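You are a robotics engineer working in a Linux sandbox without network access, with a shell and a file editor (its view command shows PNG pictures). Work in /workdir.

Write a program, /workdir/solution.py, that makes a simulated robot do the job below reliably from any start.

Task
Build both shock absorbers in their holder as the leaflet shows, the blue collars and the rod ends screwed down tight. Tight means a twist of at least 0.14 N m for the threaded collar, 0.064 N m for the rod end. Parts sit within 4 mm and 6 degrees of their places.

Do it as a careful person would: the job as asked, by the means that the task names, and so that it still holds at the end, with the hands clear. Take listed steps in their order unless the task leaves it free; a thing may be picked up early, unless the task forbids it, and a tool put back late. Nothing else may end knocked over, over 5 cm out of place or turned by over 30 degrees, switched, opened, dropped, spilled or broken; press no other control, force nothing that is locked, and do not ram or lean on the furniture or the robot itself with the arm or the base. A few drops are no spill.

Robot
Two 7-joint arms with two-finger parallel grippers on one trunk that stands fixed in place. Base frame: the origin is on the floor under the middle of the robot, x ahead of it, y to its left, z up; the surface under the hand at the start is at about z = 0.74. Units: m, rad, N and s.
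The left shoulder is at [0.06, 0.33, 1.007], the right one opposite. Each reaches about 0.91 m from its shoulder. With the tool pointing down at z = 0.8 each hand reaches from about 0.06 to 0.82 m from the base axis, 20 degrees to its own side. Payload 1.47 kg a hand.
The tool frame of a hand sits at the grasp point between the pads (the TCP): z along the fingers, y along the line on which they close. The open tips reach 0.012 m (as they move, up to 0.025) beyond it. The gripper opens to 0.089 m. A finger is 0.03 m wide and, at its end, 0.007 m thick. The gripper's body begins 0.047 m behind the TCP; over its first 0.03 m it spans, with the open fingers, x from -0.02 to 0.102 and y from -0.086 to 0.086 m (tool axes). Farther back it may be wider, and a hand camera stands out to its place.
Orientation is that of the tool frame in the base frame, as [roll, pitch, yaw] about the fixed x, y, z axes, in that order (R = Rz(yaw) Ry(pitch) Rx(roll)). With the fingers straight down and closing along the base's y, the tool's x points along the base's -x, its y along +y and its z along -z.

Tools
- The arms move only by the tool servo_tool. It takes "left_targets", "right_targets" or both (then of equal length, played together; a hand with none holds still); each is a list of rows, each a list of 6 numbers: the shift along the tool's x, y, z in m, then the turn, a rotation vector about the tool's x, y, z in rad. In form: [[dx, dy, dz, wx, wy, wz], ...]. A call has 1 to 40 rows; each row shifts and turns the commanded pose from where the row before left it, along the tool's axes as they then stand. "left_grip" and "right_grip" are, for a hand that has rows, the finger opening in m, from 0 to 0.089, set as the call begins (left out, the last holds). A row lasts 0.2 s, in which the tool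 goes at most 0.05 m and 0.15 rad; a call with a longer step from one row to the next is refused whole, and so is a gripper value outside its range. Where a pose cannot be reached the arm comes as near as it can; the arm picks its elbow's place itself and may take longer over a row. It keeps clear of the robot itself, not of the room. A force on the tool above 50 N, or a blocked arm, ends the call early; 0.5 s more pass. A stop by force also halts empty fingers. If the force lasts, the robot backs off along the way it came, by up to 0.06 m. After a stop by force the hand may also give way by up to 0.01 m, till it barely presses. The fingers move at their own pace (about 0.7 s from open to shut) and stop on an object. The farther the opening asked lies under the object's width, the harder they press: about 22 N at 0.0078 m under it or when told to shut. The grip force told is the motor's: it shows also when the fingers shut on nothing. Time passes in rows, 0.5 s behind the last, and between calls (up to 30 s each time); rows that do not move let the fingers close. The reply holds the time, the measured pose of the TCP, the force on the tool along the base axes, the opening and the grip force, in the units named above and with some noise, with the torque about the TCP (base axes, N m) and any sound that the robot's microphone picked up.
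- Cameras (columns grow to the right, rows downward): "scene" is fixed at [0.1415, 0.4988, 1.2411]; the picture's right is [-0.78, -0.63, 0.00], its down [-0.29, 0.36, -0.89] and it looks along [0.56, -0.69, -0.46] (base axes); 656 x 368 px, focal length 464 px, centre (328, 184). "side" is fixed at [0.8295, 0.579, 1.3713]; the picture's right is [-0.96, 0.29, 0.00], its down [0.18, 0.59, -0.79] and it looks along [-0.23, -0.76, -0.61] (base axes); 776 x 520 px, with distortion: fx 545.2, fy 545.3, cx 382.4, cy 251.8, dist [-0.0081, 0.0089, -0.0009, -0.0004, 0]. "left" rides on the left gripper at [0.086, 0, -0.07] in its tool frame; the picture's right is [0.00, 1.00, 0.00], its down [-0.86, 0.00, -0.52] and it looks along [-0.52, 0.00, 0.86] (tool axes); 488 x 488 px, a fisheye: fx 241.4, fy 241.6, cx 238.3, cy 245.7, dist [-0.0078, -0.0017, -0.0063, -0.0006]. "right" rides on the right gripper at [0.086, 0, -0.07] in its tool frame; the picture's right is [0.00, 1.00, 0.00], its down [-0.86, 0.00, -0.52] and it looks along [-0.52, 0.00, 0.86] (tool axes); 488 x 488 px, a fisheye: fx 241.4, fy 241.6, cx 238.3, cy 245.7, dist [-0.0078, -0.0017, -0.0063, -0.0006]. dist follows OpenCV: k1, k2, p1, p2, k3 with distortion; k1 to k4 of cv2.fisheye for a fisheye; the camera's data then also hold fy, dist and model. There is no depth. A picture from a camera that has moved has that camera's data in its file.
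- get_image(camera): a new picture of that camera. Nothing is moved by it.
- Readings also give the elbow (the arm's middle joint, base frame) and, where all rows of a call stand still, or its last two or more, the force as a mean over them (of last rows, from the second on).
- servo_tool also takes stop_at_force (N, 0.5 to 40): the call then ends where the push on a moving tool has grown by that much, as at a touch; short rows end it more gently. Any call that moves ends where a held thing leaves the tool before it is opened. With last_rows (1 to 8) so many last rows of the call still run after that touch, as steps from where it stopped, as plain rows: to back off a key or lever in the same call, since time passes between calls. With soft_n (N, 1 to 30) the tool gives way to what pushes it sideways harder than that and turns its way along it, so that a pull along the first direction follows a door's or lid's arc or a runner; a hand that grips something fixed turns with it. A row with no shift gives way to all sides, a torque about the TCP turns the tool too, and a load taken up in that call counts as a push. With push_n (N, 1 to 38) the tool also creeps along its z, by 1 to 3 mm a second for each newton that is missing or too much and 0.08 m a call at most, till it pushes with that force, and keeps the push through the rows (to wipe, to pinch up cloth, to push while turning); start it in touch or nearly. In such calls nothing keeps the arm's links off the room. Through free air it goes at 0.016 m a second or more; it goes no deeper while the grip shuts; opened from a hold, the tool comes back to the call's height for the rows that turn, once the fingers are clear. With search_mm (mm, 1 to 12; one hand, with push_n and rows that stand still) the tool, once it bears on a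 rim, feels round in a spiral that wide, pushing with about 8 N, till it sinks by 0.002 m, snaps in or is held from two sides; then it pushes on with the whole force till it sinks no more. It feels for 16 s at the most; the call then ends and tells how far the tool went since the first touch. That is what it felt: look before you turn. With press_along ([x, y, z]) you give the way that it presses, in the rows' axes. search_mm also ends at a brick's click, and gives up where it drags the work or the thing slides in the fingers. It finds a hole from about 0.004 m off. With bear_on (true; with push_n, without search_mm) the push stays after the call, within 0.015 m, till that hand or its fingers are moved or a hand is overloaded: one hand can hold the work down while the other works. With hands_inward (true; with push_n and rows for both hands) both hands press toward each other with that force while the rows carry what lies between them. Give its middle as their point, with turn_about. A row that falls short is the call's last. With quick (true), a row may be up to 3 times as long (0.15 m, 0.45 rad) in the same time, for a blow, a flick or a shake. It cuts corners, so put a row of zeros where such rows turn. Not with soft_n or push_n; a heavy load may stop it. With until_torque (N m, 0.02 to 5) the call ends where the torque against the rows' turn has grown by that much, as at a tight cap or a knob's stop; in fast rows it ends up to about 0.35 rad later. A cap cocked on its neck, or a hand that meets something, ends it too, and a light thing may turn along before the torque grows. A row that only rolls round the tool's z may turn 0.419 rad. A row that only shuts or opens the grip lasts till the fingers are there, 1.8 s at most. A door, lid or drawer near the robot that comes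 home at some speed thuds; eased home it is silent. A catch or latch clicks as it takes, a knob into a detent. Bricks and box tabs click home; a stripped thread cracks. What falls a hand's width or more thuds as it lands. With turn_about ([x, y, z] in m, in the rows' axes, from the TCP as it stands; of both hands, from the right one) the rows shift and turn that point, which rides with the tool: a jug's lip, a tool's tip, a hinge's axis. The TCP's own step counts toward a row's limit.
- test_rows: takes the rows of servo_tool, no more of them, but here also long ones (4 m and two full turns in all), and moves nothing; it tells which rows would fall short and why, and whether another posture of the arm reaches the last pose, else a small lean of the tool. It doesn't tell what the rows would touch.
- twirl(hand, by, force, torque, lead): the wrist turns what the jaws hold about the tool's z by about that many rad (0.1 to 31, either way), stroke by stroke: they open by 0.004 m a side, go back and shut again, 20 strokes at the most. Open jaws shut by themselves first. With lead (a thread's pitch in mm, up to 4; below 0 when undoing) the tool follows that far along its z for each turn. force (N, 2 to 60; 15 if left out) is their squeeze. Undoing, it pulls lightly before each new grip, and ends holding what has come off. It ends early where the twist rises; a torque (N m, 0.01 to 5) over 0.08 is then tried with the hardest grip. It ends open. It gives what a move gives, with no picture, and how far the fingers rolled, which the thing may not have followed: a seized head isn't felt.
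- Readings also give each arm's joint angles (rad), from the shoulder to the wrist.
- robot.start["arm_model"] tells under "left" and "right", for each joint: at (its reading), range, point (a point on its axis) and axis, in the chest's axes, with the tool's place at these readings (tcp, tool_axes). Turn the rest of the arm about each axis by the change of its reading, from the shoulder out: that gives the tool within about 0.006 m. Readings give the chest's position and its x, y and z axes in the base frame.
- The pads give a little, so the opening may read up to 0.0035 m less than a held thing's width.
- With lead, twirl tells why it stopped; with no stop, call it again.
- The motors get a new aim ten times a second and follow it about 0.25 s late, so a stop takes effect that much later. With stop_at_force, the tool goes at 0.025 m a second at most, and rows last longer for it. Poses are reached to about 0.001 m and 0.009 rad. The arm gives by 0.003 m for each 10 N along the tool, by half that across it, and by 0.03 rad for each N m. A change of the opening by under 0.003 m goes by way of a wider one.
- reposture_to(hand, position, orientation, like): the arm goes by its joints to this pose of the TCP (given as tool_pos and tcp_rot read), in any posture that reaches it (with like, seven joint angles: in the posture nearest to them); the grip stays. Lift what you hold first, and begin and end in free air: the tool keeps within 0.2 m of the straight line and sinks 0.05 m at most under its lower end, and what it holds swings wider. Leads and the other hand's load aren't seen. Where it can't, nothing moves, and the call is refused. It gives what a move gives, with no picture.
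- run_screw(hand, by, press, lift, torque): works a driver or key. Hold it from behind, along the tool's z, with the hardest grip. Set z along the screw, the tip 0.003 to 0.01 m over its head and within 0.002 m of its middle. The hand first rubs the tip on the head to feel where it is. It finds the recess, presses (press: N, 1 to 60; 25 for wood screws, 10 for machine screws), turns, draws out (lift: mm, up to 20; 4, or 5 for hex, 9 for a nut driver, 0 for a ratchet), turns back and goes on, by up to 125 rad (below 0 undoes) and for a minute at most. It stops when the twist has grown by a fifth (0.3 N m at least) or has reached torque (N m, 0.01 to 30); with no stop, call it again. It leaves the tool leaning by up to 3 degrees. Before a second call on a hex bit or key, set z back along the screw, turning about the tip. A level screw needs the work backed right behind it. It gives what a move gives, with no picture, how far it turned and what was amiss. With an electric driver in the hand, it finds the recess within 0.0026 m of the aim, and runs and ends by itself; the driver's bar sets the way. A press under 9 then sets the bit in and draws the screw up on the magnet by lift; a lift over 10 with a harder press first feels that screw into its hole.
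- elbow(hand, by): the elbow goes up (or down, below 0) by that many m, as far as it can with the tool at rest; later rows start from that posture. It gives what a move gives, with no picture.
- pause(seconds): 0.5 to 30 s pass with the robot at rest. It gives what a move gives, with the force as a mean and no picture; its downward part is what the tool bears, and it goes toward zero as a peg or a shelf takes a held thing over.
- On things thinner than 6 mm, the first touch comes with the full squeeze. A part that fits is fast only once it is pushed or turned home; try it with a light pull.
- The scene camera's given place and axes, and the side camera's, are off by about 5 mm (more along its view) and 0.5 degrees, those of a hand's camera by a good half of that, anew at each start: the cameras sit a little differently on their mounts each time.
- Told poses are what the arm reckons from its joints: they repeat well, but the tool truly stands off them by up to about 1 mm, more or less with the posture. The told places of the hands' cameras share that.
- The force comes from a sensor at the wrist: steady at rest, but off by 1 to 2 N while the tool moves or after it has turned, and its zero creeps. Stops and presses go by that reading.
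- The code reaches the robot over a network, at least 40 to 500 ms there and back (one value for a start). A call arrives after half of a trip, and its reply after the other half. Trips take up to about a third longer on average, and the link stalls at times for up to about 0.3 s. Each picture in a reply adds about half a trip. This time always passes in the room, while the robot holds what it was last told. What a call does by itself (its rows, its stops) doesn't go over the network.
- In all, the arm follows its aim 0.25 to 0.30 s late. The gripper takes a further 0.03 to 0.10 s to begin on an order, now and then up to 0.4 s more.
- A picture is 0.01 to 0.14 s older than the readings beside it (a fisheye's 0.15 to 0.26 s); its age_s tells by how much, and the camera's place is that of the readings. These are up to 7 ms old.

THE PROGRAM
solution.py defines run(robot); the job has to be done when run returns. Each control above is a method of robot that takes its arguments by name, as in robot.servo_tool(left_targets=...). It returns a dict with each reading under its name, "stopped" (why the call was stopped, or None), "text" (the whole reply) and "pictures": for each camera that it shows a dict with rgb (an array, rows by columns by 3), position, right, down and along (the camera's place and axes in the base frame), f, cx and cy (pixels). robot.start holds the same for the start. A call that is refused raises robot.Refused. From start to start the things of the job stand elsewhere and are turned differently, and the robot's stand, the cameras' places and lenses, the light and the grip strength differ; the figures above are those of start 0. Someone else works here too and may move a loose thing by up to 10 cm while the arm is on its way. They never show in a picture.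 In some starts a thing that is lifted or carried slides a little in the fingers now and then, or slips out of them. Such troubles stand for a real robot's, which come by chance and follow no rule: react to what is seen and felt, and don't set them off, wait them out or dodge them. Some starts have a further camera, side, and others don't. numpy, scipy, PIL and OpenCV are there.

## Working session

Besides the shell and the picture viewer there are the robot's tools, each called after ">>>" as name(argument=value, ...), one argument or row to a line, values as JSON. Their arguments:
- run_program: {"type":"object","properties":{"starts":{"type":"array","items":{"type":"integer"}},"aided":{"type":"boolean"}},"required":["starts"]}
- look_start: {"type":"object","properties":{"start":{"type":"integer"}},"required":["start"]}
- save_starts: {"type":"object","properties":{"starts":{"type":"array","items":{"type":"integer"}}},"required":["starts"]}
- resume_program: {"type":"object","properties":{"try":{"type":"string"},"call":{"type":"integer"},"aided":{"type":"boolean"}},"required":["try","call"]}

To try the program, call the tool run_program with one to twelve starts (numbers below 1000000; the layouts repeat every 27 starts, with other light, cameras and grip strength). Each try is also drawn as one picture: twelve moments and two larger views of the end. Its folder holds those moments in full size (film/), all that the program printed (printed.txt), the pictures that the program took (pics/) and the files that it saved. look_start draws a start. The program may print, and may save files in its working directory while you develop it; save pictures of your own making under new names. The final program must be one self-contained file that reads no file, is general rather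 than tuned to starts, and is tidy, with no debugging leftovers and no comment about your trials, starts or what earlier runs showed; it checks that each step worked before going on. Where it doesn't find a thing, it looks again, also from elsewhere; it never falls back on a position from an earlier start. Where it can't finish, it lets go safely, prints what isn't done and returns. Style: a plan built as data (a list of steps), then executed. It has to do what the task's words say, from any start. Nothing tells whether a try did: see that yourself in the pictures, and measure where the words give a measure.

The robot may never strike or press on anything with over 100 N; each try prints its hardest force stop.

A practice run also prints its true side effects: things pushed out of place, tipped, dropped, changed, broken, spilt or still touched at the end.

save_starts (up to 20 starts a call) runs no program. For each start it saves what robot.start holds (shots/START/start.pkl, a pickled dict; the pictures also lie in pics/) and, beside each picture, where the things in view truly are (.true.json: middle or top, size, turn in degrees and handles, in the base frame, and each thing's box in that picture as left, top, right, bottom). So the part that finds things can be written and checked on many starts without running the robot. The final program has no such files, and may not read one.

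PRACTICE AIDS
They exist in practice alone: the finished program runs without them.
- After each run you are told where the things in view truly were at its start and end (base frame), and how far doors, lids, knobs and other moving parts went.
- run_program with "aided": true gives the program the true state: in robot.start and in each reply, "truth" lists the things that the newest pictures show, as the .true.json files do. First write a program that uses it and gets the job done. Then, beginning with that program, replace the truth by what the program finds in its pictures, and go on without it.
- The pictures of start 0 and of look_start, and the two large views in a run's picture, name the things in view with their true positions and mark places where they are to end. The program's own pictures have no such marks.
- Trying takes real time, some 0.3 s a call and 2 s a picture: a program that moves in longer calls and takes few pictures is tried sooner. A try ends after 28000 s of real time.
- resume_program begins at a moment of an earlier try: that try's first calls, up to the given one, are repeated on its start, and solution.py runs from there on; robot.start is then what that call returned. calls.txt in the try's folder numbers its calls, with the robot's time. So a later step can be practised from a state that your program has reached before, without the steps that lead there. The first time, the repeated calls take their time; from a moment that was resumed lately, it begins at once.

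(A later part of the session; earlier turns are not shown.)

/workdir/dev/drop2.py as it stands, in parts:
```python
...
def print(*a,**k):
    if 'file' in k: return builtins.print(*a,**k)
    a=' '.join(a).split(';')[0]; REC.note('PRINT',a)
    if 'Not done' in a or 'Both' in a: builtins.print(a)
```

```bash
cd /workdir && cat src/h_build.py
```

```text
# ---------------------------------------------------------------- building

TUBE_GRASPS = {"left": grasp(BODY, 3 * DEG, 40 * DEG), "right": grasp(BODY, -30 * DEG, 40 * DEG)}
COLLAR_PITCH, COLLAR_TRAVEL, COLLAR_TWIST = 1.5 * MM, 4.3 * MM, 0.14
ROD_END_PITCH, ROD_END_TRAVEL, ROD_END_TWIST = 1.0 * MM, 6.0 * MM, 0.064


class Builder(Worker):
    """The steps of the leaflet."""

    def measure_hold(self, arm, view):
        """Corrects how the part is thought to sit in the fingers. Returns whether it was seen well."""
        kind, guess, across = arm.held.kind, view.tool @ arm.held.pose, view.tool[:3, 1]
        along = guess[:3, 2]
        ahead = np.cross(across, along)
        shifts, turns = [0.6 * MM * across, 2 * MM * ahead], []
        if kind in (BODY, SPRING):
            turns.append((7 if arm.held.strayed and kind is BODY else 3) * DEG * across)
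        if kind is BODY:
            shifts.append(1.5 * MM * along)
            turns += [1.5 * DEG * ahead, (13 if arm.held.strayed else 0.3) * DEG * along]
        pads = (inverse(arm.held.pose) @ [0, 0, 0.02, 1])[2] * along
        share, seen = fit([view], drums_outline(kind.face), guess, freedom(shifts, turns, about=pads))
        if share > 0.45:
            arm.held.pose = inverse(view.tool) @ seen
        return share > 0.45

    def meeting_place(self, giver, take):
        """A pose for the held part in the air, where both hands reach it from their own sides."""
        give, taker = inverse(giver.held.pose), self.other(giver)
        down, across = unit(take[:3, 2] + give[:3, 2]), unit(take[:3, 2] - give[:3, 2]) * giver.side
        for yaw, tilt, y in product((0, 15, -15), (20, 10, 30, 0), (0.04, -0.02)):
            meeting = frame([self.bench.holder[0, 3] - 0.17, y, TABLE + 0.18],
                            turn(yaw * DEG * Z) @ turn(tilt * DEG * Y) @ [np.cross(down, across), across, -down])
            if all(self.route(arm, arm.chain.posture(arm.perch), meeting @ hold, 0.05)
                   for arm, hold in ((giver, give), (taker, take), (taker, take @ frame(-0.08 * Z)))):
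                return meeting
        raise Trouble("the hands cannot meet")

    def hand_over(self, giver, take):
        """Passes a part to the other hand, which takes it in the given grasp."""
        taker, kind = self.other(giver), giver.held.kind
        for _ in range(3):
            meeting = self.meeting_place(giver, take)
            self.visit(giver, meeting @ inverse(giver.held.pose))
            self.measure_hold(giver, giver.look())
            if angle_between(meeting, giver.load) < 7 * DEG:
                break
        self.travel(taker, giver.load @ take @ frame(-0.08 * Z), 0.05)
        taker.move(giver.load @ take @ frame(-0.03 * Z))
        giver.check_hold()
        share, seen = fit([taker.look()], drums_outline(kind.face), giver.load,
                          freedom(2 * MM * giver.load[:3, :2].T, DEG * giver.load[:3, :2].T))
        part = seen if share > 0.4 and not giver.held.inverted else giver.load
        taker.move(part @ take @ frame(-0.026 * Z))
        taker.glide(part @ take, stride=5 * MM, stop_at_force=5)
        taker.grip(0.0)
        taken = kind.narrowest < taker.opening < kind.widest + MM
        keeper, leaver = (taker, giver) if taken else (giver, taker)
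        keeper.held = replace(giver.held, pose=inverse(keeper.pose) @ part)
        leaver.held = None
        leaver.grip(0.05)
        leaver.move(leaver.aim @ frame(-0.08 * Z))
        self.park(leaver)
        if not taken:
            raise Trouble(f"the other hand missed the {kind.name}")

    def turn_over(self, giver):
        """Passes a ring that is upside down to the other hand, which holds it from the right side."""
        kind, taker = giver.held.kind, self.other(giver)
        azimuth = heading(inverse(giver.held.pose @ end_over_end(kind))[:3, 0])
        self.hand_over(giver, end_over_end(kind) @ grasp(kind, azimuth + giver.side * 90 * DEG, 40 * DEG))
        taker.held = replace(taker.held, pose=taker.held.pose @ end_over_end(kind), inverted=False)
        raise Trouble(f"the {kind.name} was upside down")

    def stand_body(self, hand):
        """Stands a body in a socket, its eye in the slot.

        The nut shows how a body is turned only to a sixth of a turn,
        so one that did not go in is taken anew, turned by that much.
        """
        shock, yaw = self.bench.shocks[hand], heading(self.bench.holder[:3, 0])
        helper = self.arms[HANDS.index(hand)]
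        arm = self.other(helper)
        if arm.held:
            roll = 60 * DEG * arm.side if arm.held.strayed else 0.0
            arm.held = replace(arm.held, pose=arm.held.pose @ frame(rotation=turn(roll * Z)), strayed=True)
            self.hand_over(arm, cap_grasp(0.0))
        if not helper.held:
            self.fetch(BODY, shock, [helper])
        self.hand_over(helper, TUBE_GRASPS[arm.hand])
        self.visit(arm, shock.at(0.045, yaw) @ inverse(arm.held.pose))
        for twist in (0, 5, -5):
            self.measure_hold(arm, arm.look())
            arm.move(shock.at(0.03, yaw + twist * DEG) @ inverse(arm.held.pose), stride=5 * MM)
            for _ in islice(arm.nudges(shock.foot, 1.7 * MM), 7):
                touched = arm.feel(-0.032 * Z, 5, stride=2 * MM)
                if touched and arm.load[2, 3] < TABLE + BODY.seat + 8 * MM:
                    arm.feel(-0.008 * Z, 10, stride=MM)
                if touched and arm.load[2, 3] < TABLE + BODY.seat + 4.5 * MM:
                    return self.leave_in_place(arm, shock, BODY)
            arm.move(shifted(arm.aim, 0.025 * Z), stride=5 * MM)
        raise Trouble("the body did not go into its socket")

    def leave_in_place(self, arm, shock, kind):
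        shock.parts.append(kind)
        arm.release()
        arm.rise(0.18)

    def line_up(self, arm, shock, tool_pose):
        """Sees the rod's tip and the held part in one picture, and brings the part over the tip."""
        kind = arm.held.kind
        axes = (tool_pose @ arm.held.pose)[:3, :3]
        behind = -(kind.width / 2 + 0.01) * level(heading(tool_pose[:3, 0]))
        self.visit(arm, frame(shock.foot + behind + 0.153 * Z, axes) @ inverse(arm.held.pose))
        view = arm.look()
        if not self.measure_hold(arm, view) and not arm.held.regripped:
            arm.held.regripped = True
            raise Trouble(f"the {kind.name} sits badly in the fingers")
        share, body = fit([view], drums_outline([ROD_TIP]), shock.at(BODY.seat), freedom([1.5 * MM * X, 1.5 * MM * Y]))
        shock.fitter, shock.rod = arm, np.r_[body[:2, 3], TABLE] if share > 0.6 else shock.foot
        arm.move(*[frame(shock.rod + height * Z, axes) @ inverse(arm.held.pose) for height in (0.153, 0.145)])

    def lower(self, arm, height, stride):
        """Lowers the held part till it touches, or its foot is at a height. Returns the height that it got to."""
        arm.feel((TABLE + height - arm.load[2, 3]) * Z, 3, stride)
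        return arm.load[2, 3] - TABLE

    def centre_on_nut(self, arm, shock):
        """Lowers a ring round the rod and sees it and the nut side by side. Returns where the tube's axis is."""
        self.lower(arm, arm.held.kind.entry + 9 * MM, 5 * MM)
        view = arm.look()
        self.measure_hold(arm, view)
        guess = frame(shock.rod + BODY.seat * Z, self.bench.holder[:3, :3])
        share, body = fit([view], drums_outline([NUT_FACE]), guess, freedom([MM * X, MM * Y], [5 * DEG * Z]))
        return body[:3, 3] if share > 0.6 else shock.rod

    def guide_down(self, arm, shock):
        """Feels the held part on to the shock and lowers it to its seat."""
        kind = arm.held.kind
        for axis in arm.nudges(self.centre_on_nut(arm, shock) if kind.entry < 0.13 else shock.rod, 1.05 * MM):
            if self.lower(arm, kind.entry - 9 * MM, 1.3 * MM) < kind.entry - 7 * MM:
                break
        else:
            raise Trouble(f"the {kind.name} did not go on")
        for nudge in MM * SEARCH_PATTERN[1:]:
            if self.lower(arm, kind.seat - 6 * MM, 2.5 * MM) < kind.seat + 3 * MM:
                return
            arm.move(shifted(arm.aim, np.r_[(axis + nudge - arm.load[:3, 3])[:2], 2 * MM]))
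        raise Trouble(f"the {kind.name} did not go down")

    def fell_into_place(self, arm, kind, seated):
        """Feels whether a part that slipped on the shock has come to its seat, after a squeeze that may free it."""
        for height in (kind.entry - kind.seat - 2 * MM, 2 * MM):
            arm.grip(jaw_opening(kind))
            if arm.glide(shifted(seated, height * Z), stride=4 * MM, stop_at_force=4):
                return False
            arm.grip(kind.narrowest - 2 * MM)
        return arm.opening > kind.narrowest

    def slide_on(self, kind, hand):
        """Takes a part over the rod and down to its seat. A collar that is upside down slides past its thread."""
        shock = self.bench.shocks[hand]
        arm = self.fetch(kind, shock, self.fitters(kind, shock))
        if arm.held.inverted:
            self.turn_over(arm)
        poses = [shock.at(kind.seat, yaw) @ inverse(arm.held.pose) for yaw in ALL_ROUND]
        choice = self.bench.best_pose([arm], poses, jaw_opening(kind), self.bench.posts_around(shock))
        if choice is None:
            raise Trouble(f"there is no room to fit the {kind.name}")
        self.line_up(arm, shock, choice[1])
        try:
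            self.guide_down(arm, shock)
        except Trouble:
            if arm.held or not self.fell_into_place(arm, kind, choice[1]):
                raise
        if kind is COLLAR and arm.held and arm.held.strayed and arm.load[2, 3] < TABLE + kind.seat - 2.6 * MM:
            arm.held.inverted = True
            arm.move(at_least(arm.aim, 0.2), stride=5 * MM)
            self.turn_over(arm)
        self.leave_in_place(arm, shock, kind)

    def stroke_poses(self, shock):
        """The arm that can turn farthest round a collar, and its azimuths at the start and the end."""
        posts = self.bench.posts_around(shock)
        poses = [shock.at(COLLAR.seat) @ grasp(COLLAR, azimuth, 40 * DEG) for azimuth in ALL_ROUND]
        arcs = []
        for arm in self.arms:
            free = [self.bench.merit(arm, pose, jaw_opening(COLLAR), posts) > 1.9 for pose in poses]
            arcs += [(arm, *ALL_ROUND[run][[-1, 0]]) for run in ndimage.find_objects(ndimage.label(free)[0])]
        arcs = [arc for arc in arcs if arc[1] - arc[2] > 20 * DEG]
        if not arcs:
            raise Trouble("there is no room to turn the collar")
        return max(arcs, key=lambda arc: arc[1] - arc[2])

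    def tighten_collar(self, hand):
        """Turns the collar down stroke by stroke, until it stands against more than the twist asked for."""
        shock = self.bench.shocks[hand]
        arm, start, end = self.stroke_poses(shock)
        seat, sunk, snug, opening = shock.at(COLLAR.seat), 0.0, False, COLLAR.width + 7 * MM

        def pose(angle):
            depth = min(sunk + COLLAR_PITCH * angle / (2 * np.pi), COLLAR_TRAVEL - 0.7 * MM)
            return shifted(seat, -depth * Z) @ grasp(COLLAR, start - angle, 40 * DEG)

        def arc(begin, finish, step):
            return [pose(angle) for angle in np.linspace(begin, finish, int(abs(finish - begin) / step) + 2)[1:]]

        def twist():
            return arm.torque(shock.foot)[2]

        self.visit(arm, at_least(pose(0), 0.18), opening)
        arm.move(shifted(pose(0), 0.015 * Z))
        arm.glide(pose(0), stride=3 * MM, stop_at_force=5)
        for _ in range(int(6 * np.pi / (start - end)) + 14):
            free = arm.force
            arm.grip(COLLAR.width - 1.5 * MM)
            across = arm.aim[:3, 1]
            seat = shifted(seat, np.clip((arm.force - free) @ across, -3, 3) * 0.3 * MM * across)
            hardest = relaxed = twist()
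            if snug:
                for angle in np.arange(4, 25, 2.5) * DEG:
                    arm.glide(pose(angle), rest=2, grip=0.0)
                    hardest = max(hardest, twist())
                    if hardest - relaxed > 1.5 * COLLAR_TWIST:
                        break
            stopped = not snug and arm.glide(*arc(0, start - end, 0.1), grip=0.0, until_torque=1.2 * COLLAR_TWIST)
            span = arm.opening
            arm.grip(opening)
            if not -2 * MM < span - COLLAR.width < 3 * MM:
                raise Trouble("the fingers missed the collar")
            if hardest - (relaxed + twist()) / 2 > 1.25 * COLLAR_TWIST:
                arm.rise(0.18)
                return
            turned = wrapped(start - heading(arm.aim[:3, 0]))
            sunk, snug = sunk + COLLAR_PITCH * turned / (2 * np.pi), stopped and turned < 45 * DEG
            arm.move(*arc(turned, 0, 0.135))
        raise Trouble("the collar did not get tight")

    def holds_fast(self, arm):
        """Whether the held rod end resists being swayed to and fro."""
        middle, torques = arm.aim, []
        for side in (1, -1):
            arm.glide(middle @ frame(2 * MM * side * Y), stride=MM, rest=3)
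            torques.append(arm.torque(middle[:3, 3]))
        arm.glide(middle)
        return abs((torques[0] - torques[1]) @ middle[:3, 0]) > 0.08

    def start_rod_end(self, hand):
        """Sets a rod end on the rod and turns it until the thread has caught."""
        shock = self.bench.shocks[hand]
        arm = self.fetch(ROD_END, shock, self.fitters(ROD_END, shock))
        ahead = heading(shock.foot - arm.chain.shoulder)
        self.line_up(arm, shock, frame(shock.foot, attitude(ahead + 100 * DEG, 0.0)))
        for axis in arm.nudges(shock.rod, 1.2 * MM):
            if self.lower(arm, 0.132, 0.8 * MM) > 0.134:
                helix = [shifted(swung(arm.aim, axis, -angle * Z), -ROD_END_PITCH * angle / (2 * np.pi) * Z)
                         for angle in np.linspace(0, 220 * DEG, 29)]
                arm.move(*helix[1:])
                if self.holds_fast(arm):
                    shock.parts.append(ROD_END)
                    return arm.release()
                arm.move(*helix[::-1])
        raise Trouble("the rod end's thread did not catch")

    def tighten_rod_end(self, hand):
        """Twirls the rod end down turn by turn, until the twist is well over what is asked for."""
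        shock = self.bench.shocks[hand]
        if ROD_END not in shock.parts:
            self.start_rod_end(hand)
        arm, rises, tight = shock.fitter, 0, False
        place = shock.rod + (ROD_END.seat - ROD_END_TRAVEL / 2) * Z + grasp(ROD_END, 0.0, 0.0)[:3, 3]
        for turns in range(1, 11):
            arm.move(frame(place, attitude(heading(arm.aim[:3, 0]), 0.0)), stride=5 * MM)
            rises = rises + 1 if arm.twirl(2 * np.pi, ROD_END_PITCH, 1.5 * ROD_END_TWIST) else 0
            tight = rises >= (1 if turns * ROD_END_PITCH > 0.8 * ROD_END_TRAVEL else 2)
            if tight or arm.opening < ROD_END.width / 2:
                break
        if not tight:
            arm.grip(0.0)
            if arm.opening < ROD_END.width / 2:
                shock.parts.remove(ROD_END)
        arm.grip(jaw_opening(ROD_END))
        arm.rise(0.21)
        if not tight:
            raise Trouble("the rod end did not get tight")


# ---------------------------------------------------------------- the plan

@dataclass
class Step:
    title: str
    action: callable
    arguments: tuple = ()
    attempts: int = 8


def make_plan():
    plan = [Step("look over the bench", Builder.survey, attempts=3), Step("make room", Builder.make_room)]
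    plan += [Step(f"stand the {side} body", Builder.stand_body, (side,)) for side in HANDS[::-1]]
    for side in HANDS:
        plan += [Step(f"fit the {side} collar", Builder.slide_on, (COLLAR, side)),
                 Step(f"tighten the {side} collar", Builder.tighten_collar, (side,), attempts=3)]
    plan += [Step(f"fit the {side} {kind.name}", Builder.slide_on, (kind, side))
             for kind in (SPACER, BUMP, SPRING, CUP) for side in HANDS]
    for side in HANDS:
        plan += [Step(f"start the {side} rod end", Builder.start_rod_end, (side,)),
                 Step(f"tighten the {side} rod end", Builder.tighten_rod_end, (side,), attempts=3)]
    return plan + [Step("take the hands away", Builder.clear_hands)]


def carry_out(builder, step):
    """Tries a step until it works. Returns whether it did."""
    for attempt in range(step.attempts):
        try:
            if attempt:
                builder.recover()
            step.action(builder, *step.arguments)
            return True
        except (Trouble, ValueError) as trouble:
            print(f"{step.title}: {trouble}")
    return False


def run(robot):
    builder = Builder(robot)
    plan = make_plan()
    for index, step in enumerate(plan):
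        if not carry_out(builder, step):
            for last in (Step("put down what is held", Builder.recover, attempts=2), plan[-1]):
                carry_out(builder, last)
            print("Not done:", "; ".join(left.title for left in plan[index:]))
            return
    print("Both shock absorbers are built.")
```

```bash
cd /workdir && ls runs/033_start200 | head -20 && cat runs/033_start200/printed.txt | head -40 && ls runs/033_start200/pics | wc -l && ls runs/033_start200/film
```

```text
calls.txt
film
film.png
pics
printed.txt
solution.py
make room: the coil spring has slipped out of the right hand
make room: the rod end is no longer where it was
fit the left coil spring: the coil spring has slipped out of the right hand
start the left rod end: there is no room to grip the rod end
start the left rod end: there is no room to grip the rod end
start the left rod end: there is no room to grip the rod end
start the left rod end: there is no room to grip the rod end
start the left rod end: there is no room to grip the rod end
start the left rod end: there is no room to grip the rod end
start the left rod end: there is no room to grip the rod end
start the left rod end: there is no room to grip the rod end
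Not done: start the left rod end; tighten the left rod end; start the right rod end; tighten the right rod end; take the hands away
166
00_0s.png
01_38s.png
02_76s.png
03_129s.png
04_193s.png
05_267s.png
06_333s.png
07_467s.png
08_642s.png
09_793s.png
10_928s.png
11_1033s.png
```

```bash
cd /workdir && sed -n 165,240p src/e_arm.py && cat dev/near.py && cat tmp/lf.py && cat dev/drop2.py && cat mk fin
```

```text
        return self.reading("wrist_force")

    def torque(self, about):
        return self.reading("wrist_torque") + np.cross(self.pose[:3, 3] - about, self.force)

    @property
    def lag(self):
        return np.linalg.norm((self.pose - self.aim)[:3, 3])

    @property
    def parked(self):
        return np.abs(self.pose - self.parking).max() < 0.03

    def row_to(self, pose):
        """Advances the aim to the pose by one row, rounded as the robot rounds it."""
        step = inverse(self.aim) @ pose
        row = np.r_[step[:3, 3], rotvec(step[:3, :3])].round(4)
        self.aim = self.aim @ frame(row[:3], turn(row[3:]))
        return row.tolist()

    def glide(self, *way, stride=0.015, sweep=0.14, grip=None, rest=0, **options):
        """Goes through the poses in straight lines. Returns why it was stopped, or None."""
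        poses, joints = [self.aim], self.joints
        for goal in way:
            for pose in between(poses[-1], goal, stride, sweep):
                after = self.chain.follow(joints, pose)
                after = joints if after is None else after
                poses += between(poses[-1], pose, stride, sweep, max(1, np.abs(after - joints).max() / 0.15))
                joints = after
        poses += [poses[-1]] * rest
        if grip is not None:
            options[f"{self.hand}_grip"] = float(np.clip(grip, 0, 0.089))
        for begin in range(0, len(poses) - 1, 40):
            batch = poses[begin:begin + 41]
            rows = [self.row_to(pose) for pose in batch[1:]]
            stopped = self.link("servo_tool", **{f"{self.hand}_targets": rows}, **options)["stopped"]
            if stopped and "measured one" in stopped:
                self.aim = self.pose
            elif stopped:
                line = unit(batch[-1][:3, 3] - batch[0][:3, 3])
                self.aim = shifted(self.aim, line * (line @ (self.pose - self.aim)[:3, 3]))
            if self.lag > 10 * MM or angle_between(self.aim, self.pose) > 0.03:
                self.aim = self.pose
            self.check_hold()
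            if stopped:
                return stopped
        return None

    def check_hold(self):
        if self.held and self.opening < min(self.held.kind.spans(self.held.pose)):
            name, self.held = self.held.kind.name, None
            raise Trouble(f"the {name} has slipped out of the {self.hand} hand")

    def move(self, *way, **options):
        """Like glide, through air that ought to be free."""
        stopped = self.glide(*way, **options)
        if not stopped and 1.5 * MM < self.lag < 10 * MM:
            self.aim = self.pose
            stopped = self.glide(way[-1])
        if stopped or np.linalg.norm((self.pose - way[-1])[:3, 3]) > 5 * MM:
            raise Trouble(f"the {self.hand} hand did not get there: {stopped or 'it fell short'}")

    def feel(self, by, force, stride=1.5 * MM):
        """Shifts until something pushes back. Returns whether something did."""
        return bool(self.glide(shifted(self.aim, by), stride=stride, stop_at_force=force))

    def grip(self, opening):
        self.glide(grip=opening, rest=1)

    def release(self):
        self.held = None
        self.grip(self.opening + 12 * MM)

    @property
    def load(self):
        """The pose of the held part."""
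# crops of a true thing: near.py cols size  run:name:tiltlo:tilthi:count ...
from tools import *
S=lib(); ims=[]; size=int(sys.argv[2])
for a in sys.argv[3:]:
    run,name,lo,hi,cnt=a.split(':'); run=run.replace('_','_start'); C=calls(run); N=numbers(run); best=[]
    for n,(nm,k,r) in zip(N,C):
        if nm=='get_image':
            for t in r.get('truth',[]):
                if t['name'].endswith(name) and t['name'] in [x.name for x in S.KINDS] and int(lo)<=t['tilt']<=int(hi) and t['centre'][2]<0.772:
                    best.append((np.linalg.norm(np.array(t['centre'])-r['pictures'][k['camera']]['position']),n,t))
    best.sort(key=lambda b:b[0]); V=pics(S,run,[b[1] for b in best[:int(cnt)*3]]); got=0
    for d,n,t in best[:int(cnt)*3]:
        v=V[n]; c=v.project(np.array(t['centre']))
        if got>=int(cnt) or not v.sees(np.array([t['centre']]))[0]: continue
        got+=1; k=size/(241*1.5*max(t['size'])/d)
        M=np.array([[k,0,size/2-k*c[0]],[0,k,size/2-k*c[1]]]); im=cv2.warpAffine(np.uint8(255*np.clip(v.rgb/255,0,1)**0.7),M,(size,size),flags=cv2.INTER_CUBIC)
        cv2.putText(im,f"{run[9:]}:{n} t{t['tilt']}",(2,12),0,0.45,(255,0,255)); ims.append(im)
sheet(ims,int(sys.argv[1]),'tmp/a.png')
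from tools import *
S=lib(); globals().update({k:v for k,v in vars(S).items() if not k.startswith('__')})
class R: start=pickle.load(open('shots/0/start.pkl','rb'))
B=Builder(R); h=frame([.63,-.06,TABLE]); g=np.random.default_rng(0)
for where in ('leaf','wall','open'):
  for k,lie in ((BUMP,1),(SPRING,1),(ROD_END,1),(SPACER,0),(CUP,0)):
    B.bench=b=Bench(h,h@frame(0.158*X)); o=''
    for s in b.shocks.values(): s.parts=[BODY,COLLAR]+[SPRING]*(k in(SPRING,CUP,ROD_END))
    for i in range(24):
        yaw={'leaf':90+g.normal(0,20),'wall':g.normal(0,20),'open':g.uniform(0,360)}[where]*DEG+np.pi*(i%2)
        p={'leaf':[.1,-.2+.4*i/23,0],'wall':[-.2+.3*i/23,-.38,0],'open':[g.uniform(.07,.11),-.25+.5*i/23,0]}[where]
        t=Thing(k,h@frame(p,turn(yaw*Z))@k.lies[lie],k.lies[lie])
        P=np.vstack([apply(t.pose@d.place,MM*(d.radius*CIRCLE+z*Z)) for d in k.drums for z in (d.foot,d.top)])
        if where=='leaf': t.pose=shifted(t.pose,b.off_leaflet(P).min()/np.cos(30*DEG)*X)
        if where=='wall': t.pose=shifted(t.pose,(-.5-P[:,1].min())*Y)
        w=B.way_to_move(t); o+=w.__name__[0] if w else '.'
    print(where,k.name,o)
# ---- forced drops in mid swing (development only)
_N=int(os.getcwd().split('start')[-1]); _rng=np.random.default_rng(_N); _done=set(); _cur=['']; _armed=[None]
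_carry2=carry_out
def carry_out(b,step): _cur[0]=step.title; return _carry2(b,step)
_pick=Worker.pick
PDROP=0.3
def _pk(s,thing,arms,grasps):
    arm=_pick(s,thing,arms,grasps)
    if _cur[0] not in _done:
        _done.add(_cur[0])
        if _rng.random()<PDROP: _armed[0]=arm
    return arm
Worker.pick=_pk
_swing=Arm.swing
def _sw(arm,goal,joints=None,splits=3):
    if _armed[0] is arm and arm.held:
        _armed[0]=None; q=arm.chain.posture(goal) if joints is None else joints; f=_rng.uniform(0.2,1); q=arm.joints+(q-arm.joints)*f
        _swing(arm,arm.chain.forward(q)[0],q); held,arm.held=arm.held,None
        REC.note('DROP',held.kind.name,round(f,2),fmt(arm.pose@held.pose))
        arm.glide(shifted(arm.aim,0.02*Z)@frame(rotation=turn(_rng.normal(0,3*DEG,3))),grip=arm.opening+0.004); arm.glide(shifted(arm.aim,0.03*Z)); arm.held=held; arm.grip(0.0)
    return _swing(arm,goal,joints,splits)
Arm.swing=_sw
def _srch(s,r):
    for t in s.bench.things:
        if t.strayed and not hasattr(t,'logged'): t.logged=1; REC.note('FOUND',t.kind.name,fmt(t.pose),round(t.score,2),_true(t.kind,t.pose))
_wrap(Worker,'search',_srch)
def print(*a,**k):
    if 'file' in k: return builtins.print(*a,**k)
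    a=' '.join(a).split(';')[0]; REC.note('PRINT',a)
    if 'Not done' in a or 'Both' in a: builtins.print(a)
#!/bin/bash
cd /workdir; cat src/*.py dev/hook.py dev/common.py "$@" > solution.py
#!/bin/bash
cd /workdir; cat src/*.py > solution.py; awk 'length>120{print FILENAME":"FNR": "$0}' src/*.py
./py - <<'PY'
import ast,re,collections
s=open('/workdir/solution.py').read(); t=ast.parse(s); C=collections.Counter(re.findall(r'\w+',s))
N={n.name for n in ast.walk(t) if isinstance(n,(ast.FunctionDef,ast.ClassDef))}|{n.id for n in ast.walk(t) if isinstance(n,ast.Name) and isinstance(n.ctx,ast.Store)}|{n.attr for n in ast.walk(t) if isinstance(n,ast.Attribute) and isinstance(n.ctx,ast.Store)}|{a.asname or a.name for n in ast.walk(t) if isinstance(n,(ast.Import,ast.ImportFrom)) for a in n.names}
print('unused',[n for n in N if C[n]<2],len(s.split('\n')))
for f in ast.walk(t):
    if isinstance(f,ast.FunctionDef):
        L={n.id for n in ast.walk(f) if isinstance(n,ast.Name) and isinstance(n.ctx,ast.Load)}
        U=({n.id for n in ast.walk(f) if isinstance(n,ast.Name) and isinstance(n.ctx,ast.Store)}|{a.arg for a in f.args.args})-L-{'_','self'}
        if U: print(f.name,U)
PY
```

View /workdir/runs/033_start200/film.png

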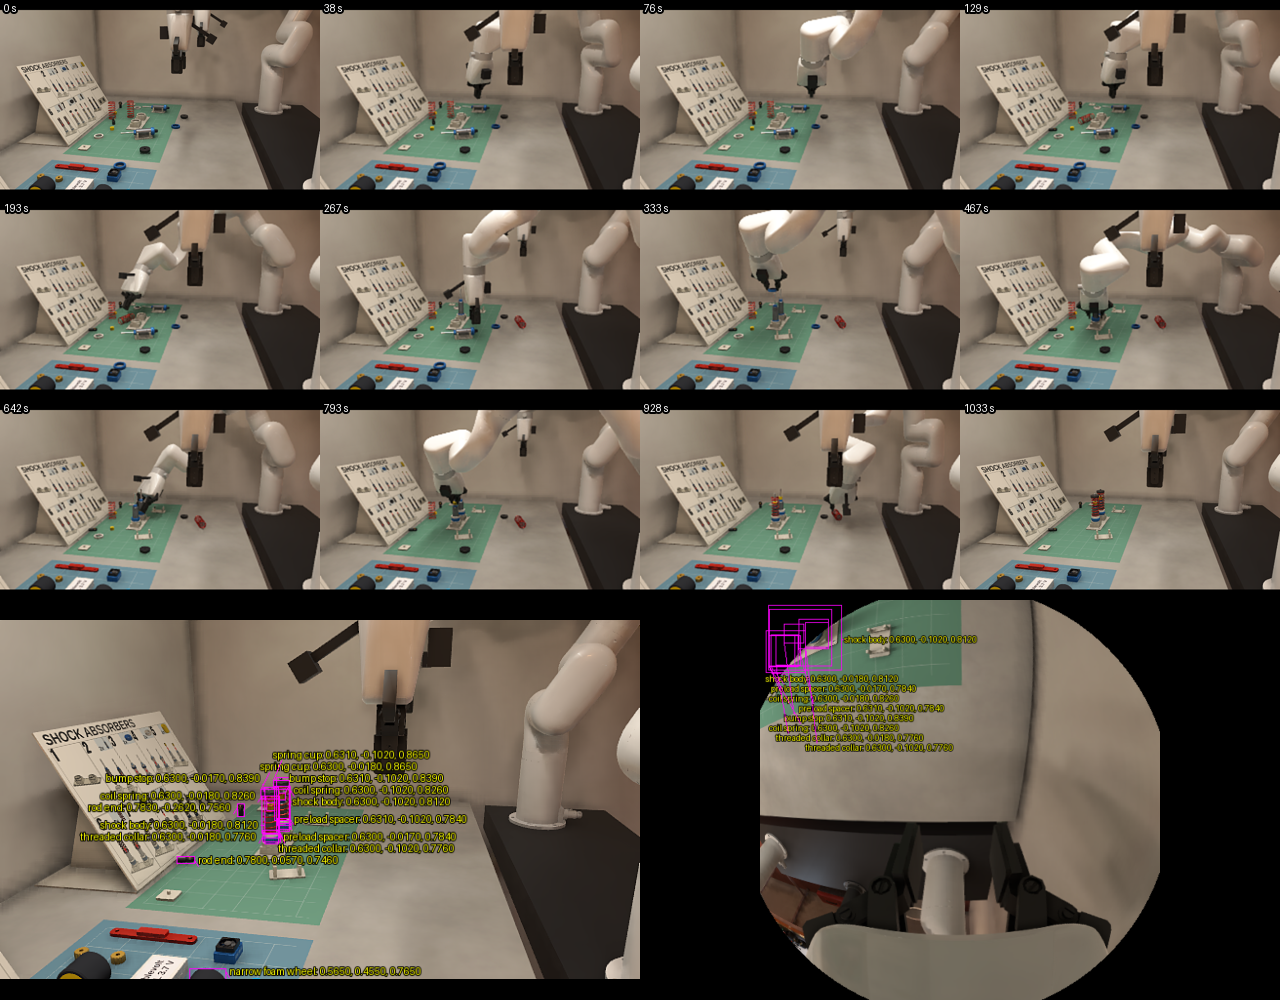

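```bash
cd /workdir && sed -n 60,200p runs/033_start200/calls.txt | cut -c1-170
```

```text
60 125.9 s reposture_to
61 126.1 s get_image
62 129.3 s reposture_to
63 129.5 s get_image
64 134.4 s reposture_to
65 134.6 s get_image
66 140.3 s reposture_to
67 140.5 s get_image
68 147.9 s reposture_to
69 149.0 s servo_tool
70 149.2 s get_image
71 152.4 s servo_tool
72 155.6 s reposture_to
73 156.8 s servo_tool
74 157.0 s get_image
75 161.1 s reposture_to
76 161.2 s get_image
77 163.4 s reposture_to
78 163.6 s get_image
79 165.2 s reposture_to
80 165.4 s get_image
81 168.0 s reposture_to
82 168.2 s get_image
83 173.1 s reposture_to
84 173.2 s get_image
85 178.2 s reposture_to
86 178.4 s get_image
87 184.1 s reposture_to
88 184.3 s get_image
89 192.6 s reposture_to
90 193.9 s servo_tool
91 194.1 s get_image
92 195.2 s servo_tool
93 197.4 s servo_tool
94 198.6 s servo_tool
95 200.6 s servo_tool
96 202.4 s reposture_to
97 203.9 s servo_tool
98 207.6 s servo_tool
99 208.7 s servo_tool
100 211.0 s servo_tool
101 214.7 s reposture_to
102 216.1 s servo_tool
103 216.3 s get_image
104 217.6 s servo_tool
105 219.9 s servo_tool
106 221.0 s servo_tool
107 223.1 s servo_tool
108 226.6 s reposture_to
109 226.8 s get_image
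110 230.1 s reposture_to
111 231.4 s servo_tool
112 233.0 s servo_tool
113 233.1 s get_image
114 234.1 s servo_tool
115 236.1 s servo_tool
116 237.4 s servo_tool
117 238.5 s servo_tool
118 240.4 s servo_tool
119 243.3 s reposture_to
120 246.3 s reposture_to
121 249.0 s reposture_to
122 250.9 s servo_tool
123 251.1 s get_image
124 252.9 s servo_tool
125 253.9 s servo_tool
126 257.4 s servo_tool
127 260.1 s servo_tool
128 261.2 s servo_tool
129 263.1 s servo_tool
130 264.9 s reposture_to
131 267.2 s servo_tool
132 267.3 s get_image
133 268.7 s servo_tool
134 270.9 s servo_tool
135 272.2 s servo_tool
136 274.7 s servo_tool
137 278.5 s reposture_to
138 278.6 s get_image
139 281.3 s reposture_to
140 282.2 s servo_tool
141 283.9 s servo_tool
142 284.0 s get_image
143 285.2 s servo_tool
144 287.1 s servo_tool
145 288.4 s servo_tool
146 289.5 s servo_tool
147 291.4 s servo_tool
148 293.9 s reposture_to
149 296.8 s reposture_to
150 299.4 s reposture_to
151 300.9 s servo_tool
152 301.0 s get_image
153 302.5 s servo_tool
154 303.6 s servo_tool
155 307.5 s servo_tool
156 309.7 s servo_tool
157 310.8 s servo_tool
158 312.9 s servo_tool
159 316.0 s reposture_to
160 319.7 s reposture_to
161 321.1 s servo_tool
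162 321.2 s get_image
163 322.2 s servo_tool
164 323.8 s servo_tool
165 325.1 s servo_tool
166 326.5 s servo_tool
167 330.0 s reposture_to
168 333.2 s reposture_to
169 333.4 s get_image
170 334.8 s servo_tool
171 337.7 s servo_tool
172 337.9 s get_image
173 339.1 s servo_tool
174 342.6 s servo_tool
175 347.2 s servo_tool
176 348.2 s servo_tool
177 350.6 s servo_tool
178 353.6 s reposture_to
179 356.2 s reposture_to
180 357.3 s servo_tool
181 359.4 s servo_tool
182 361.1 s servo_tool
183 362.2 s servo_tool
184 365.7 s servo_tool
185 366.8 s servo_tool
186 369.9 s servo_tool
187 371.2 s servo_tool
188 374.7 s servo_tool
189 375.8 s servo_tool
190 378.9 s servo_tool
191 380.0 s servo_tool
192 383.5 s servo_tool
193 384.6 s servo_tool
194 387.7 s servo_tool
195 388.8 s servo_tool
196 392.3 s servo_tool
197 393.4 s servo_tool
198 396.5 s servo_tool
199 398.1 s servo_tool
200 401.6 s servo_tool
```

```bash
cd /workdir && ./py - <<'E'
import cv2,glob,numpy as np
fs=sorted(glob.glob('runs/033_start200/film/*.png'))
ims=[]
for f in [fs[i] for i in (0,2,3,4,5,11)]:
    im=cv2.imread(f); print(im.shape)
    h,w=im.shape[:2]; s=w/640
    c=im[int(160*s):int(290*s),int(130*s):int(330*s)]
    c=cv2.resize(c,(600,390),interpolation=cv2.INTER_CUBIC); cv2.putText(c,f.split('/')[-1],(5,15),0,0.5,(255,0,255)); ims.append(c)
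cv2.imwrite('tmp/a.png',np.vstack([np.hstack(ims[:2]),np.hstack(ims[2:4]),np.hstack(ims[4:])]))
E
```

```text
(400, 640, 3)
(400, 640, 3)
(400, 640, 3)
(400, 640, 3)
(400, 640, 3)
(400, 640, 3)
```

View /workdir/tmp/a.png

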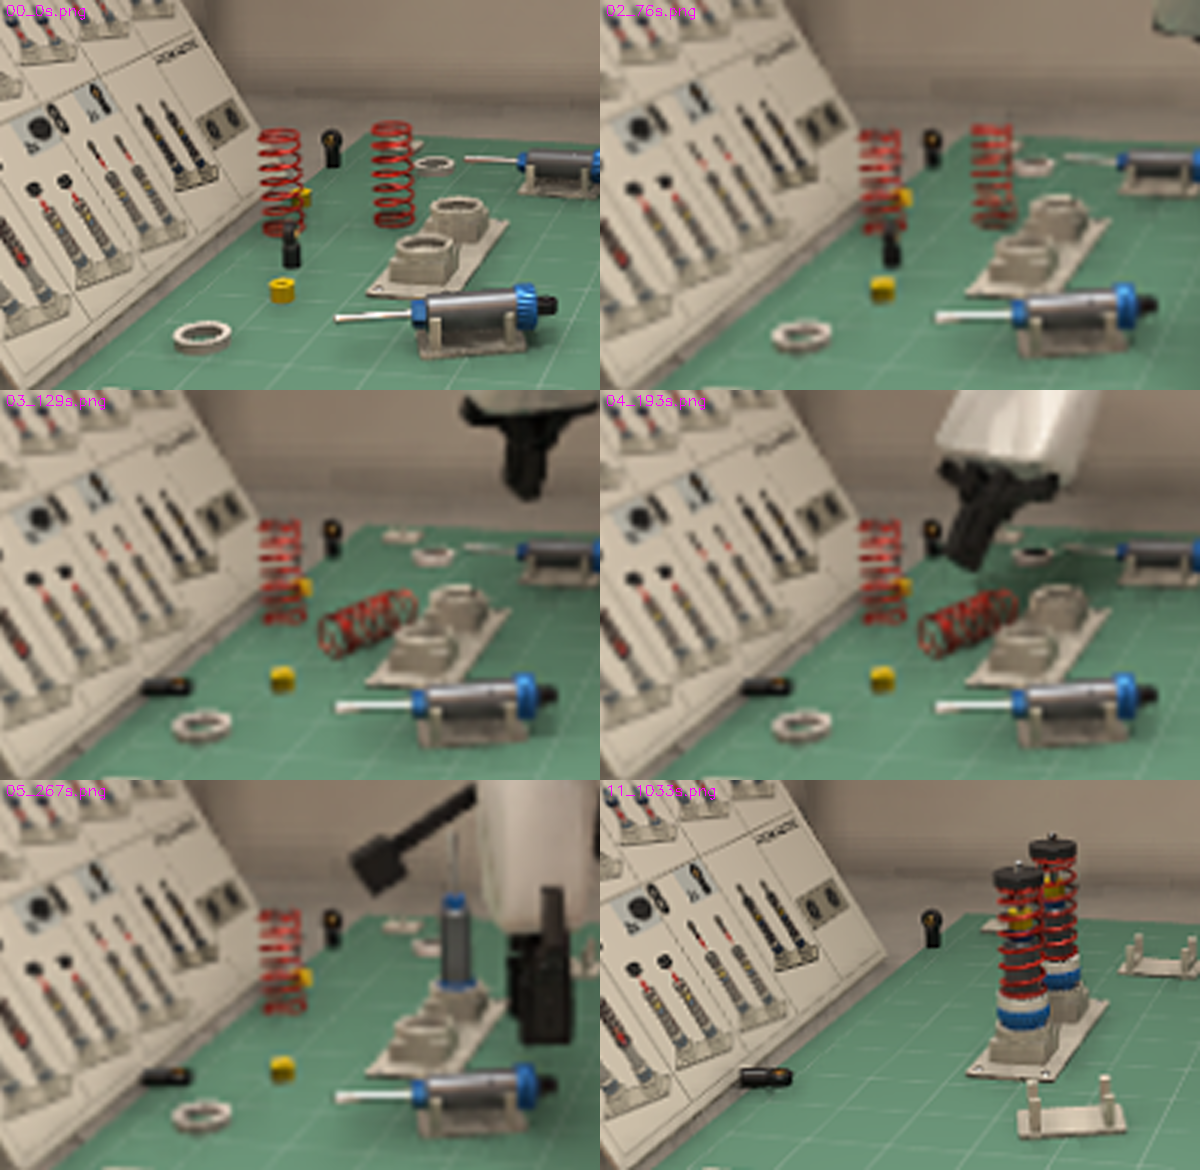

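```bash
cd /workdir && cat src/d_find.py && cat dev/ed.py && ./py tmp/lf.py
```

```text
# ---------------------------------------------------------------- finding things on the table

CELL = 2 * MM
CELLS = [0.2, -0.7, TABLE] + CELL * np.dstack([*np.mgrid[:430, :620], np.zeros((430, 620))])
CIRCLE = level(np.arange(24) * 15 * DEG)
SURE = 0.5


@dataclass(eq=False)
class Thing:
    """A loose part, its way of resting and how well the pictures agreed with it.

    strayed tells that it was once lost, regripped that it once sat badly in the fingers,
    and inverted that it is upside down, though posed as if it were not.
    """
    kind: Kind
    pose: np.ndarray
    lie: np.ndarray = field(default_factory=lambda: UPRIGHT)
    score: float = 1.0
    strayed: bool = False
    regripped: bool = False
    inverted: bool = False

    @property
    def middle(self):
        return apply(self.pose, self.kind.height / 2 * Z)

    @property
    def upright(self):
        return self.pose[2, 2] > 0.9

    @property
    def as_gripped(self):
        return replace(self.kind, grip_at=MM) if self.inverted else self.kind

    @property
    def round_from_above(self):
        return self.upright and self.kind is not ROD_END


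def sharpness(view, points):
    return (view.eye[2] - TABLE) / np.linalg.norm(points - view.eye, axis=-1) ** 2


def best_views(views, kind, middle):
    """The views that show all of a part, the sharpest first."""
    hull = middle + 0.6 * kind.width * CIRCLE + np.multiply.outer([[1], [-1]], (middle[2] - TABLE) * Z)
    return sorted((view for view in views if view.sees(hull).mean() > 0.9), key=lambda view: -sharpness(view, middle))


def top_view(views, height):
    """The tone layers of a level plane over the table, each the median of its three best views."""
    points = CELLS + height * Z
    layers, merits = [], []
    for view in views + views[:1] * (3 - len(views)):
        pixels = np.float32(view.project(points))
        layers.append(cv2.remap(view.layers, pixels, None, cv2.INTER_LINEAR))
        merits.append((cv2.remap(view.clear, pixels, None, cv2.INTER_LINEAR) > 0.99) * sharpness(view, points))
    order = np.argsort(-np.array(merits), 0)[:3]
    seen = np.take_along_axis(np.array(merits), order, 0)[..., None] > 0
    best = np.take_along_axis(np.array(layers), order[..., None], 0)
    merged = np.where(seen[2], np.median(best, 0), best[0] * seen[0])
    return {tone: merged[..., channels].mean(2) for tone, channels in LAYERS.items()}


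def contrast(layer, shape, band):
    """At each place, how much more of the layer lies inside the shape than in a band around it."""
    around = cv2.dilate(shape, disc(band)) - shape
    kernel = shape / max(shape.sum(), 1) - around / max(around.sum(), 1)
    return np.atleast_3d(cv2.filter2D(layer, -1, kernel, borderType=cv2.BORDER_CONSTANT)).max(2)


def find_holder(view):
    """The pose of the pale plate on the green mat, or None."""
    pale = top_view([view], PLATE[2])["plate"]
    matches = []
    for yaw in np.arange(-20, 21, 5) * DEG:
        plate = (np.abs((CELLS[:91, :111] - CELLS[45, 55]) @ turn(yaw * Z)) < PLATE / 2).all(2)
        scores = contrast(pale, np.float32(plate), 8)
        matches.append((scores.max(), frame(CELLS.reshape(-1, 3)[scores.argmax()], turn(yaw * Z))))
    guess = max(matches, key=first)[1]
    share, pose = fit([view], plate_outline, guess, freedom(5 * MM * np.eye(3), [3 * DEG * Z]))
    return shifted(pose, (TABLE - pose[2, 3]) * Z) if share > 0.65 else None


def find_leaflet(views, holder):
    """The pose of the leaflet's foot: where both its sides show as edges with plain ground beside them."""
    views = [view for view in views if view.eye[0] > holder[0, 3]]
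    edges = [ramp(ndimage.gaussian_gradient_magnitude(np.log(view.rgb.mean(2) + 5), 1.3), 0, 0.03) * view.clear
             for view in views]
    lines = [[side * half * Y + up * LEAFLET_SLOPE for side in (1, -1) for up in np.linspace(0.01, 0.2, 10)]
             for half in (LEAFLET_HALF, LEAFLET_HALF + 7 * MM)]
    pose = holder @ frame(0.16 * X)
    for step, across in ((1.0, 40), (0.25, 8)):
        shifts = 3 * MM * step * np.array(list(product(range(-12, 13), range(-across, across + 1), [0])))
        matches = []
        for yaw in np.arange(-8, 9) * step * DEG:
            turned = pose @ frame(rotation=turn(yaw * Z))
            points = apply(turned, lines)[:, :, None] + shifts
            on, beside = sum(sample(edge, view.project(points)).mean(1) for view, edge in zip(views, edges))
            matches.append((np.max(on - beside), shifted(turned, shifts[np.argmax(on - beside)])))
        pose = max(matches, key=first)[1]
    return pose


def shadow(kind, pose, eye, centre, half):
    """A part's silhouette, cast from the eye on the level plane through the centre, in cells of 1 mm.

    Bare metal stands out only where it faces the light from above.
    """
    def cast(drum, radius, heights):
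        points = apply(pose @ drum.place, MM * np.concatenate([radius * CIRCLE + z * Z for z in heights]))
        points = eye + (points - eye) * (centre[2] - eye[2]) / (points[:, 2:] - eye[2])
        corners = np.int32(16 * (3 * ((points - centre)[:, 1::-1] / MM + half) + 1))
        return cv2.fillConvexPoly(np.zeros((6 * half + 3,) * 2, np.uint8), cv2.convexHull(corners), 255, shift=4)

    def depth(drum):
        return np.linalg.norm(apply(pose @ drum.place, (drum.foot + drum.top) / 2 * MM * Z) - eye)

    shape = 0
    for drum in sorted(kind.drums, key=depth, reverse=True):
        foot = drum.top if drum.tone == "metal" and pose[2, 2] > 0.9 else drum.foot
        solid = cast(drum, drum.radius, [foot, drum.top])
        if drum.bore:
            solid &= ~(cast(drum, drum.bore, [foot]) & cast(drum, drum.bore, [drum.top]))
        shape = shape | solid if drum.tone == kind.tone else shape & ~solid
    return np.float32(cv2.resize(shape, (2 * half + 1,) * 2, interpolation=cv2.INTER_AREA)) / 255


def locate(views, kind, lie, spot, span=25):
    """The part in one way of resting, within span mm of a spot, as its silhouettes fit the best views."""
    centre = spot + apply(lie, kind.height / 2 * Z)[2] * Z
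    views = best_views(views, kind, centre)[:4]
    half = int(0.6 * max(kind.width, kind.height) / MM) + 12
    offsets = MM * np.dstack([*np.mgrid[-half - span:half + span + 1, -half - span:half + span + 1],
                              np.zeros((2 * (half + span) + 1,) * 2)])
    planes = [cv2.remap(view.layers[..., LAYERS[kind.tone]], np.float32(view.project(centre + offsets)),
                        None, cv2.INTER_LINEAR) for view in views]

    def match(yaw, middle):
        pose = frame([*middle[:2], spot[2]], turn(yaw * Z)) @ lie
        scores = [contrast(plane, shadow(kind, pose, view.eye, middle, half), 4)[half:-half, half:-half]
                  for view, plane in zip(views, planes)]
        scores = np.sort(scores, 0)[int(len(views) > 2):].mean(0)
        weights = np.maximum(scores - scores.max() + 0.05, 0).ravel()
        middle = centre + np.average(offsets[half:-half, half:-half].reshape(-1, 3), 0, weights)
        return scores.max(), yaw, middle

    if not views:
        return Thing(kind, frame(spot) @ lie, lie, 0.0)
    step = 2 * np.pi if abs(lie[2, 2]) > 0.9 and kind is not ROD_END else 12 * DEG
    score, yaw, middle = max((match(yaw, centre) for yaw in np.arange(0, 2 * np.pi - 0.01, step)), key=first)
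    for step in (step / 2, step / 4, step / 8):
        score, yaw, middle = max((match(yaw + change, middle) for change in (0, -step, step)), key=first)
    return Thing(kind, frame([*middle[:2], spot[2]], turn(yaw * Z)) @ lie, lie, score)


def identify(views, kind, spot):
    """The part that best explains what lies near a spot. A body may lie aslant, with one end on its rest."""
    thing = max((locate(views, kind, lie, spot) for lie in kind.lies), key=lambda thing: thing.score)
    if kind is BODY and thing.score > SURE:
        doubt = freedom(3 * MM * np.eye(3), [4 * DEG * Z, 5 * DEG * thing.pose[:3, 1]], 0.02 * thing.pose[:3, 2])
        footing = thing.pose @ inverse(thing.lie)
        thing.pose = fit(best_views(views, kind, thing.middle)[:3], drums_outline(kind.face), thing.pose, doubt)[1]
        thing.lie = inverse(footing) @ thing.pose
    return thing


def convinces(views, thing):
    """Whether a part stands out well or, if it is a faint ring, at least shows both its rims in two views."""
    if thing.kind is not SPACER or not 0.5 * SURE < thing.score < SURE:
        return thing.score >= SURE
    shares = [fit([view], drums_outline(SPACER.face), thing.pose, freedom([2 * MM * X, 2 * MM * Y]))[0]
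              for view in best_views(views, SPACER, thing.middle)[:3]]
    return sum(share > 0.75 for share in shares) >= 2


def likely_spots(layer, kind, count):
    """Where the top view shows a blob of about the part's size."""
    radius = np.hypot(*np.mgrid[-12:13, -12:13]) * CELL
    bore = kind.drums[0].bore * MM if kind.height < kind.width else 0
    scores = contrast(layer, np.float32((radius >= bore) & (radius < kind.width / 2)), 3)
    tops = (scores == ndimage.maximum_filter(scores, 21)) & (scores > 0.12)
    return CELLS[tops][np.argsort(-scores[tops])[:count]]


import glob,re
def sub(old,new,count=1):
    hits=[f for f in sorted(glob.glob('/workdir/src/*.py')) if old in open(f).read()]
    assert len(hits)==1,(len(hits),old[:80])
    s=open(hits[0]).read(); assert count==0 or s.count(old)==count,(s.count(old),old[:80])
    open(hits[0],'w').write(s.replace(old,new))
def redef(name,new):
    """replace function/method `name` (with its decorators) by text"""
    pat=re.compile(r'^((?: *@.*\n)*)( *)def '+name+r'\(.*\n(?:(?:\2 +.*|)\n)*',re.M)
    hits=[(f,m) for f in sorted(glob.glob('/workdir/src/*.py')) for m in pat.finditer(open(f).read())]
    assert len(hits)==1,(len(hits),name)
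    f,m=hits[0]; s=open(f).read(); tail=m.group(0)[len(m.group(0).rstrip('\n')):]
    open(f,'w').write(s[:m.start()]+(new.strip('\n')+tail if new.strip() else '')+s[m.end():])
leaf bump stop .....................e..
leaf coil spring .s......ss.t.t..s..se.e.
leaf rod end ..................e...e.
leaf preload spacer ccc............ccccccccc
leaf spring cup cc..............cccccccc
wall bump stop ........................
wall coil spring ........................
wall rod end ........................
wall preload spacer ........................
wall spring cup ........................
open bump stop tssssttttttts.esstetssst
open coil spring ssssstsstse..etettssssss
open rod end tttsstssttet...tststtstt
open preload spacer cccccccccccccccccccccccc
open spring cup cccccccccccccccccccccccc
```

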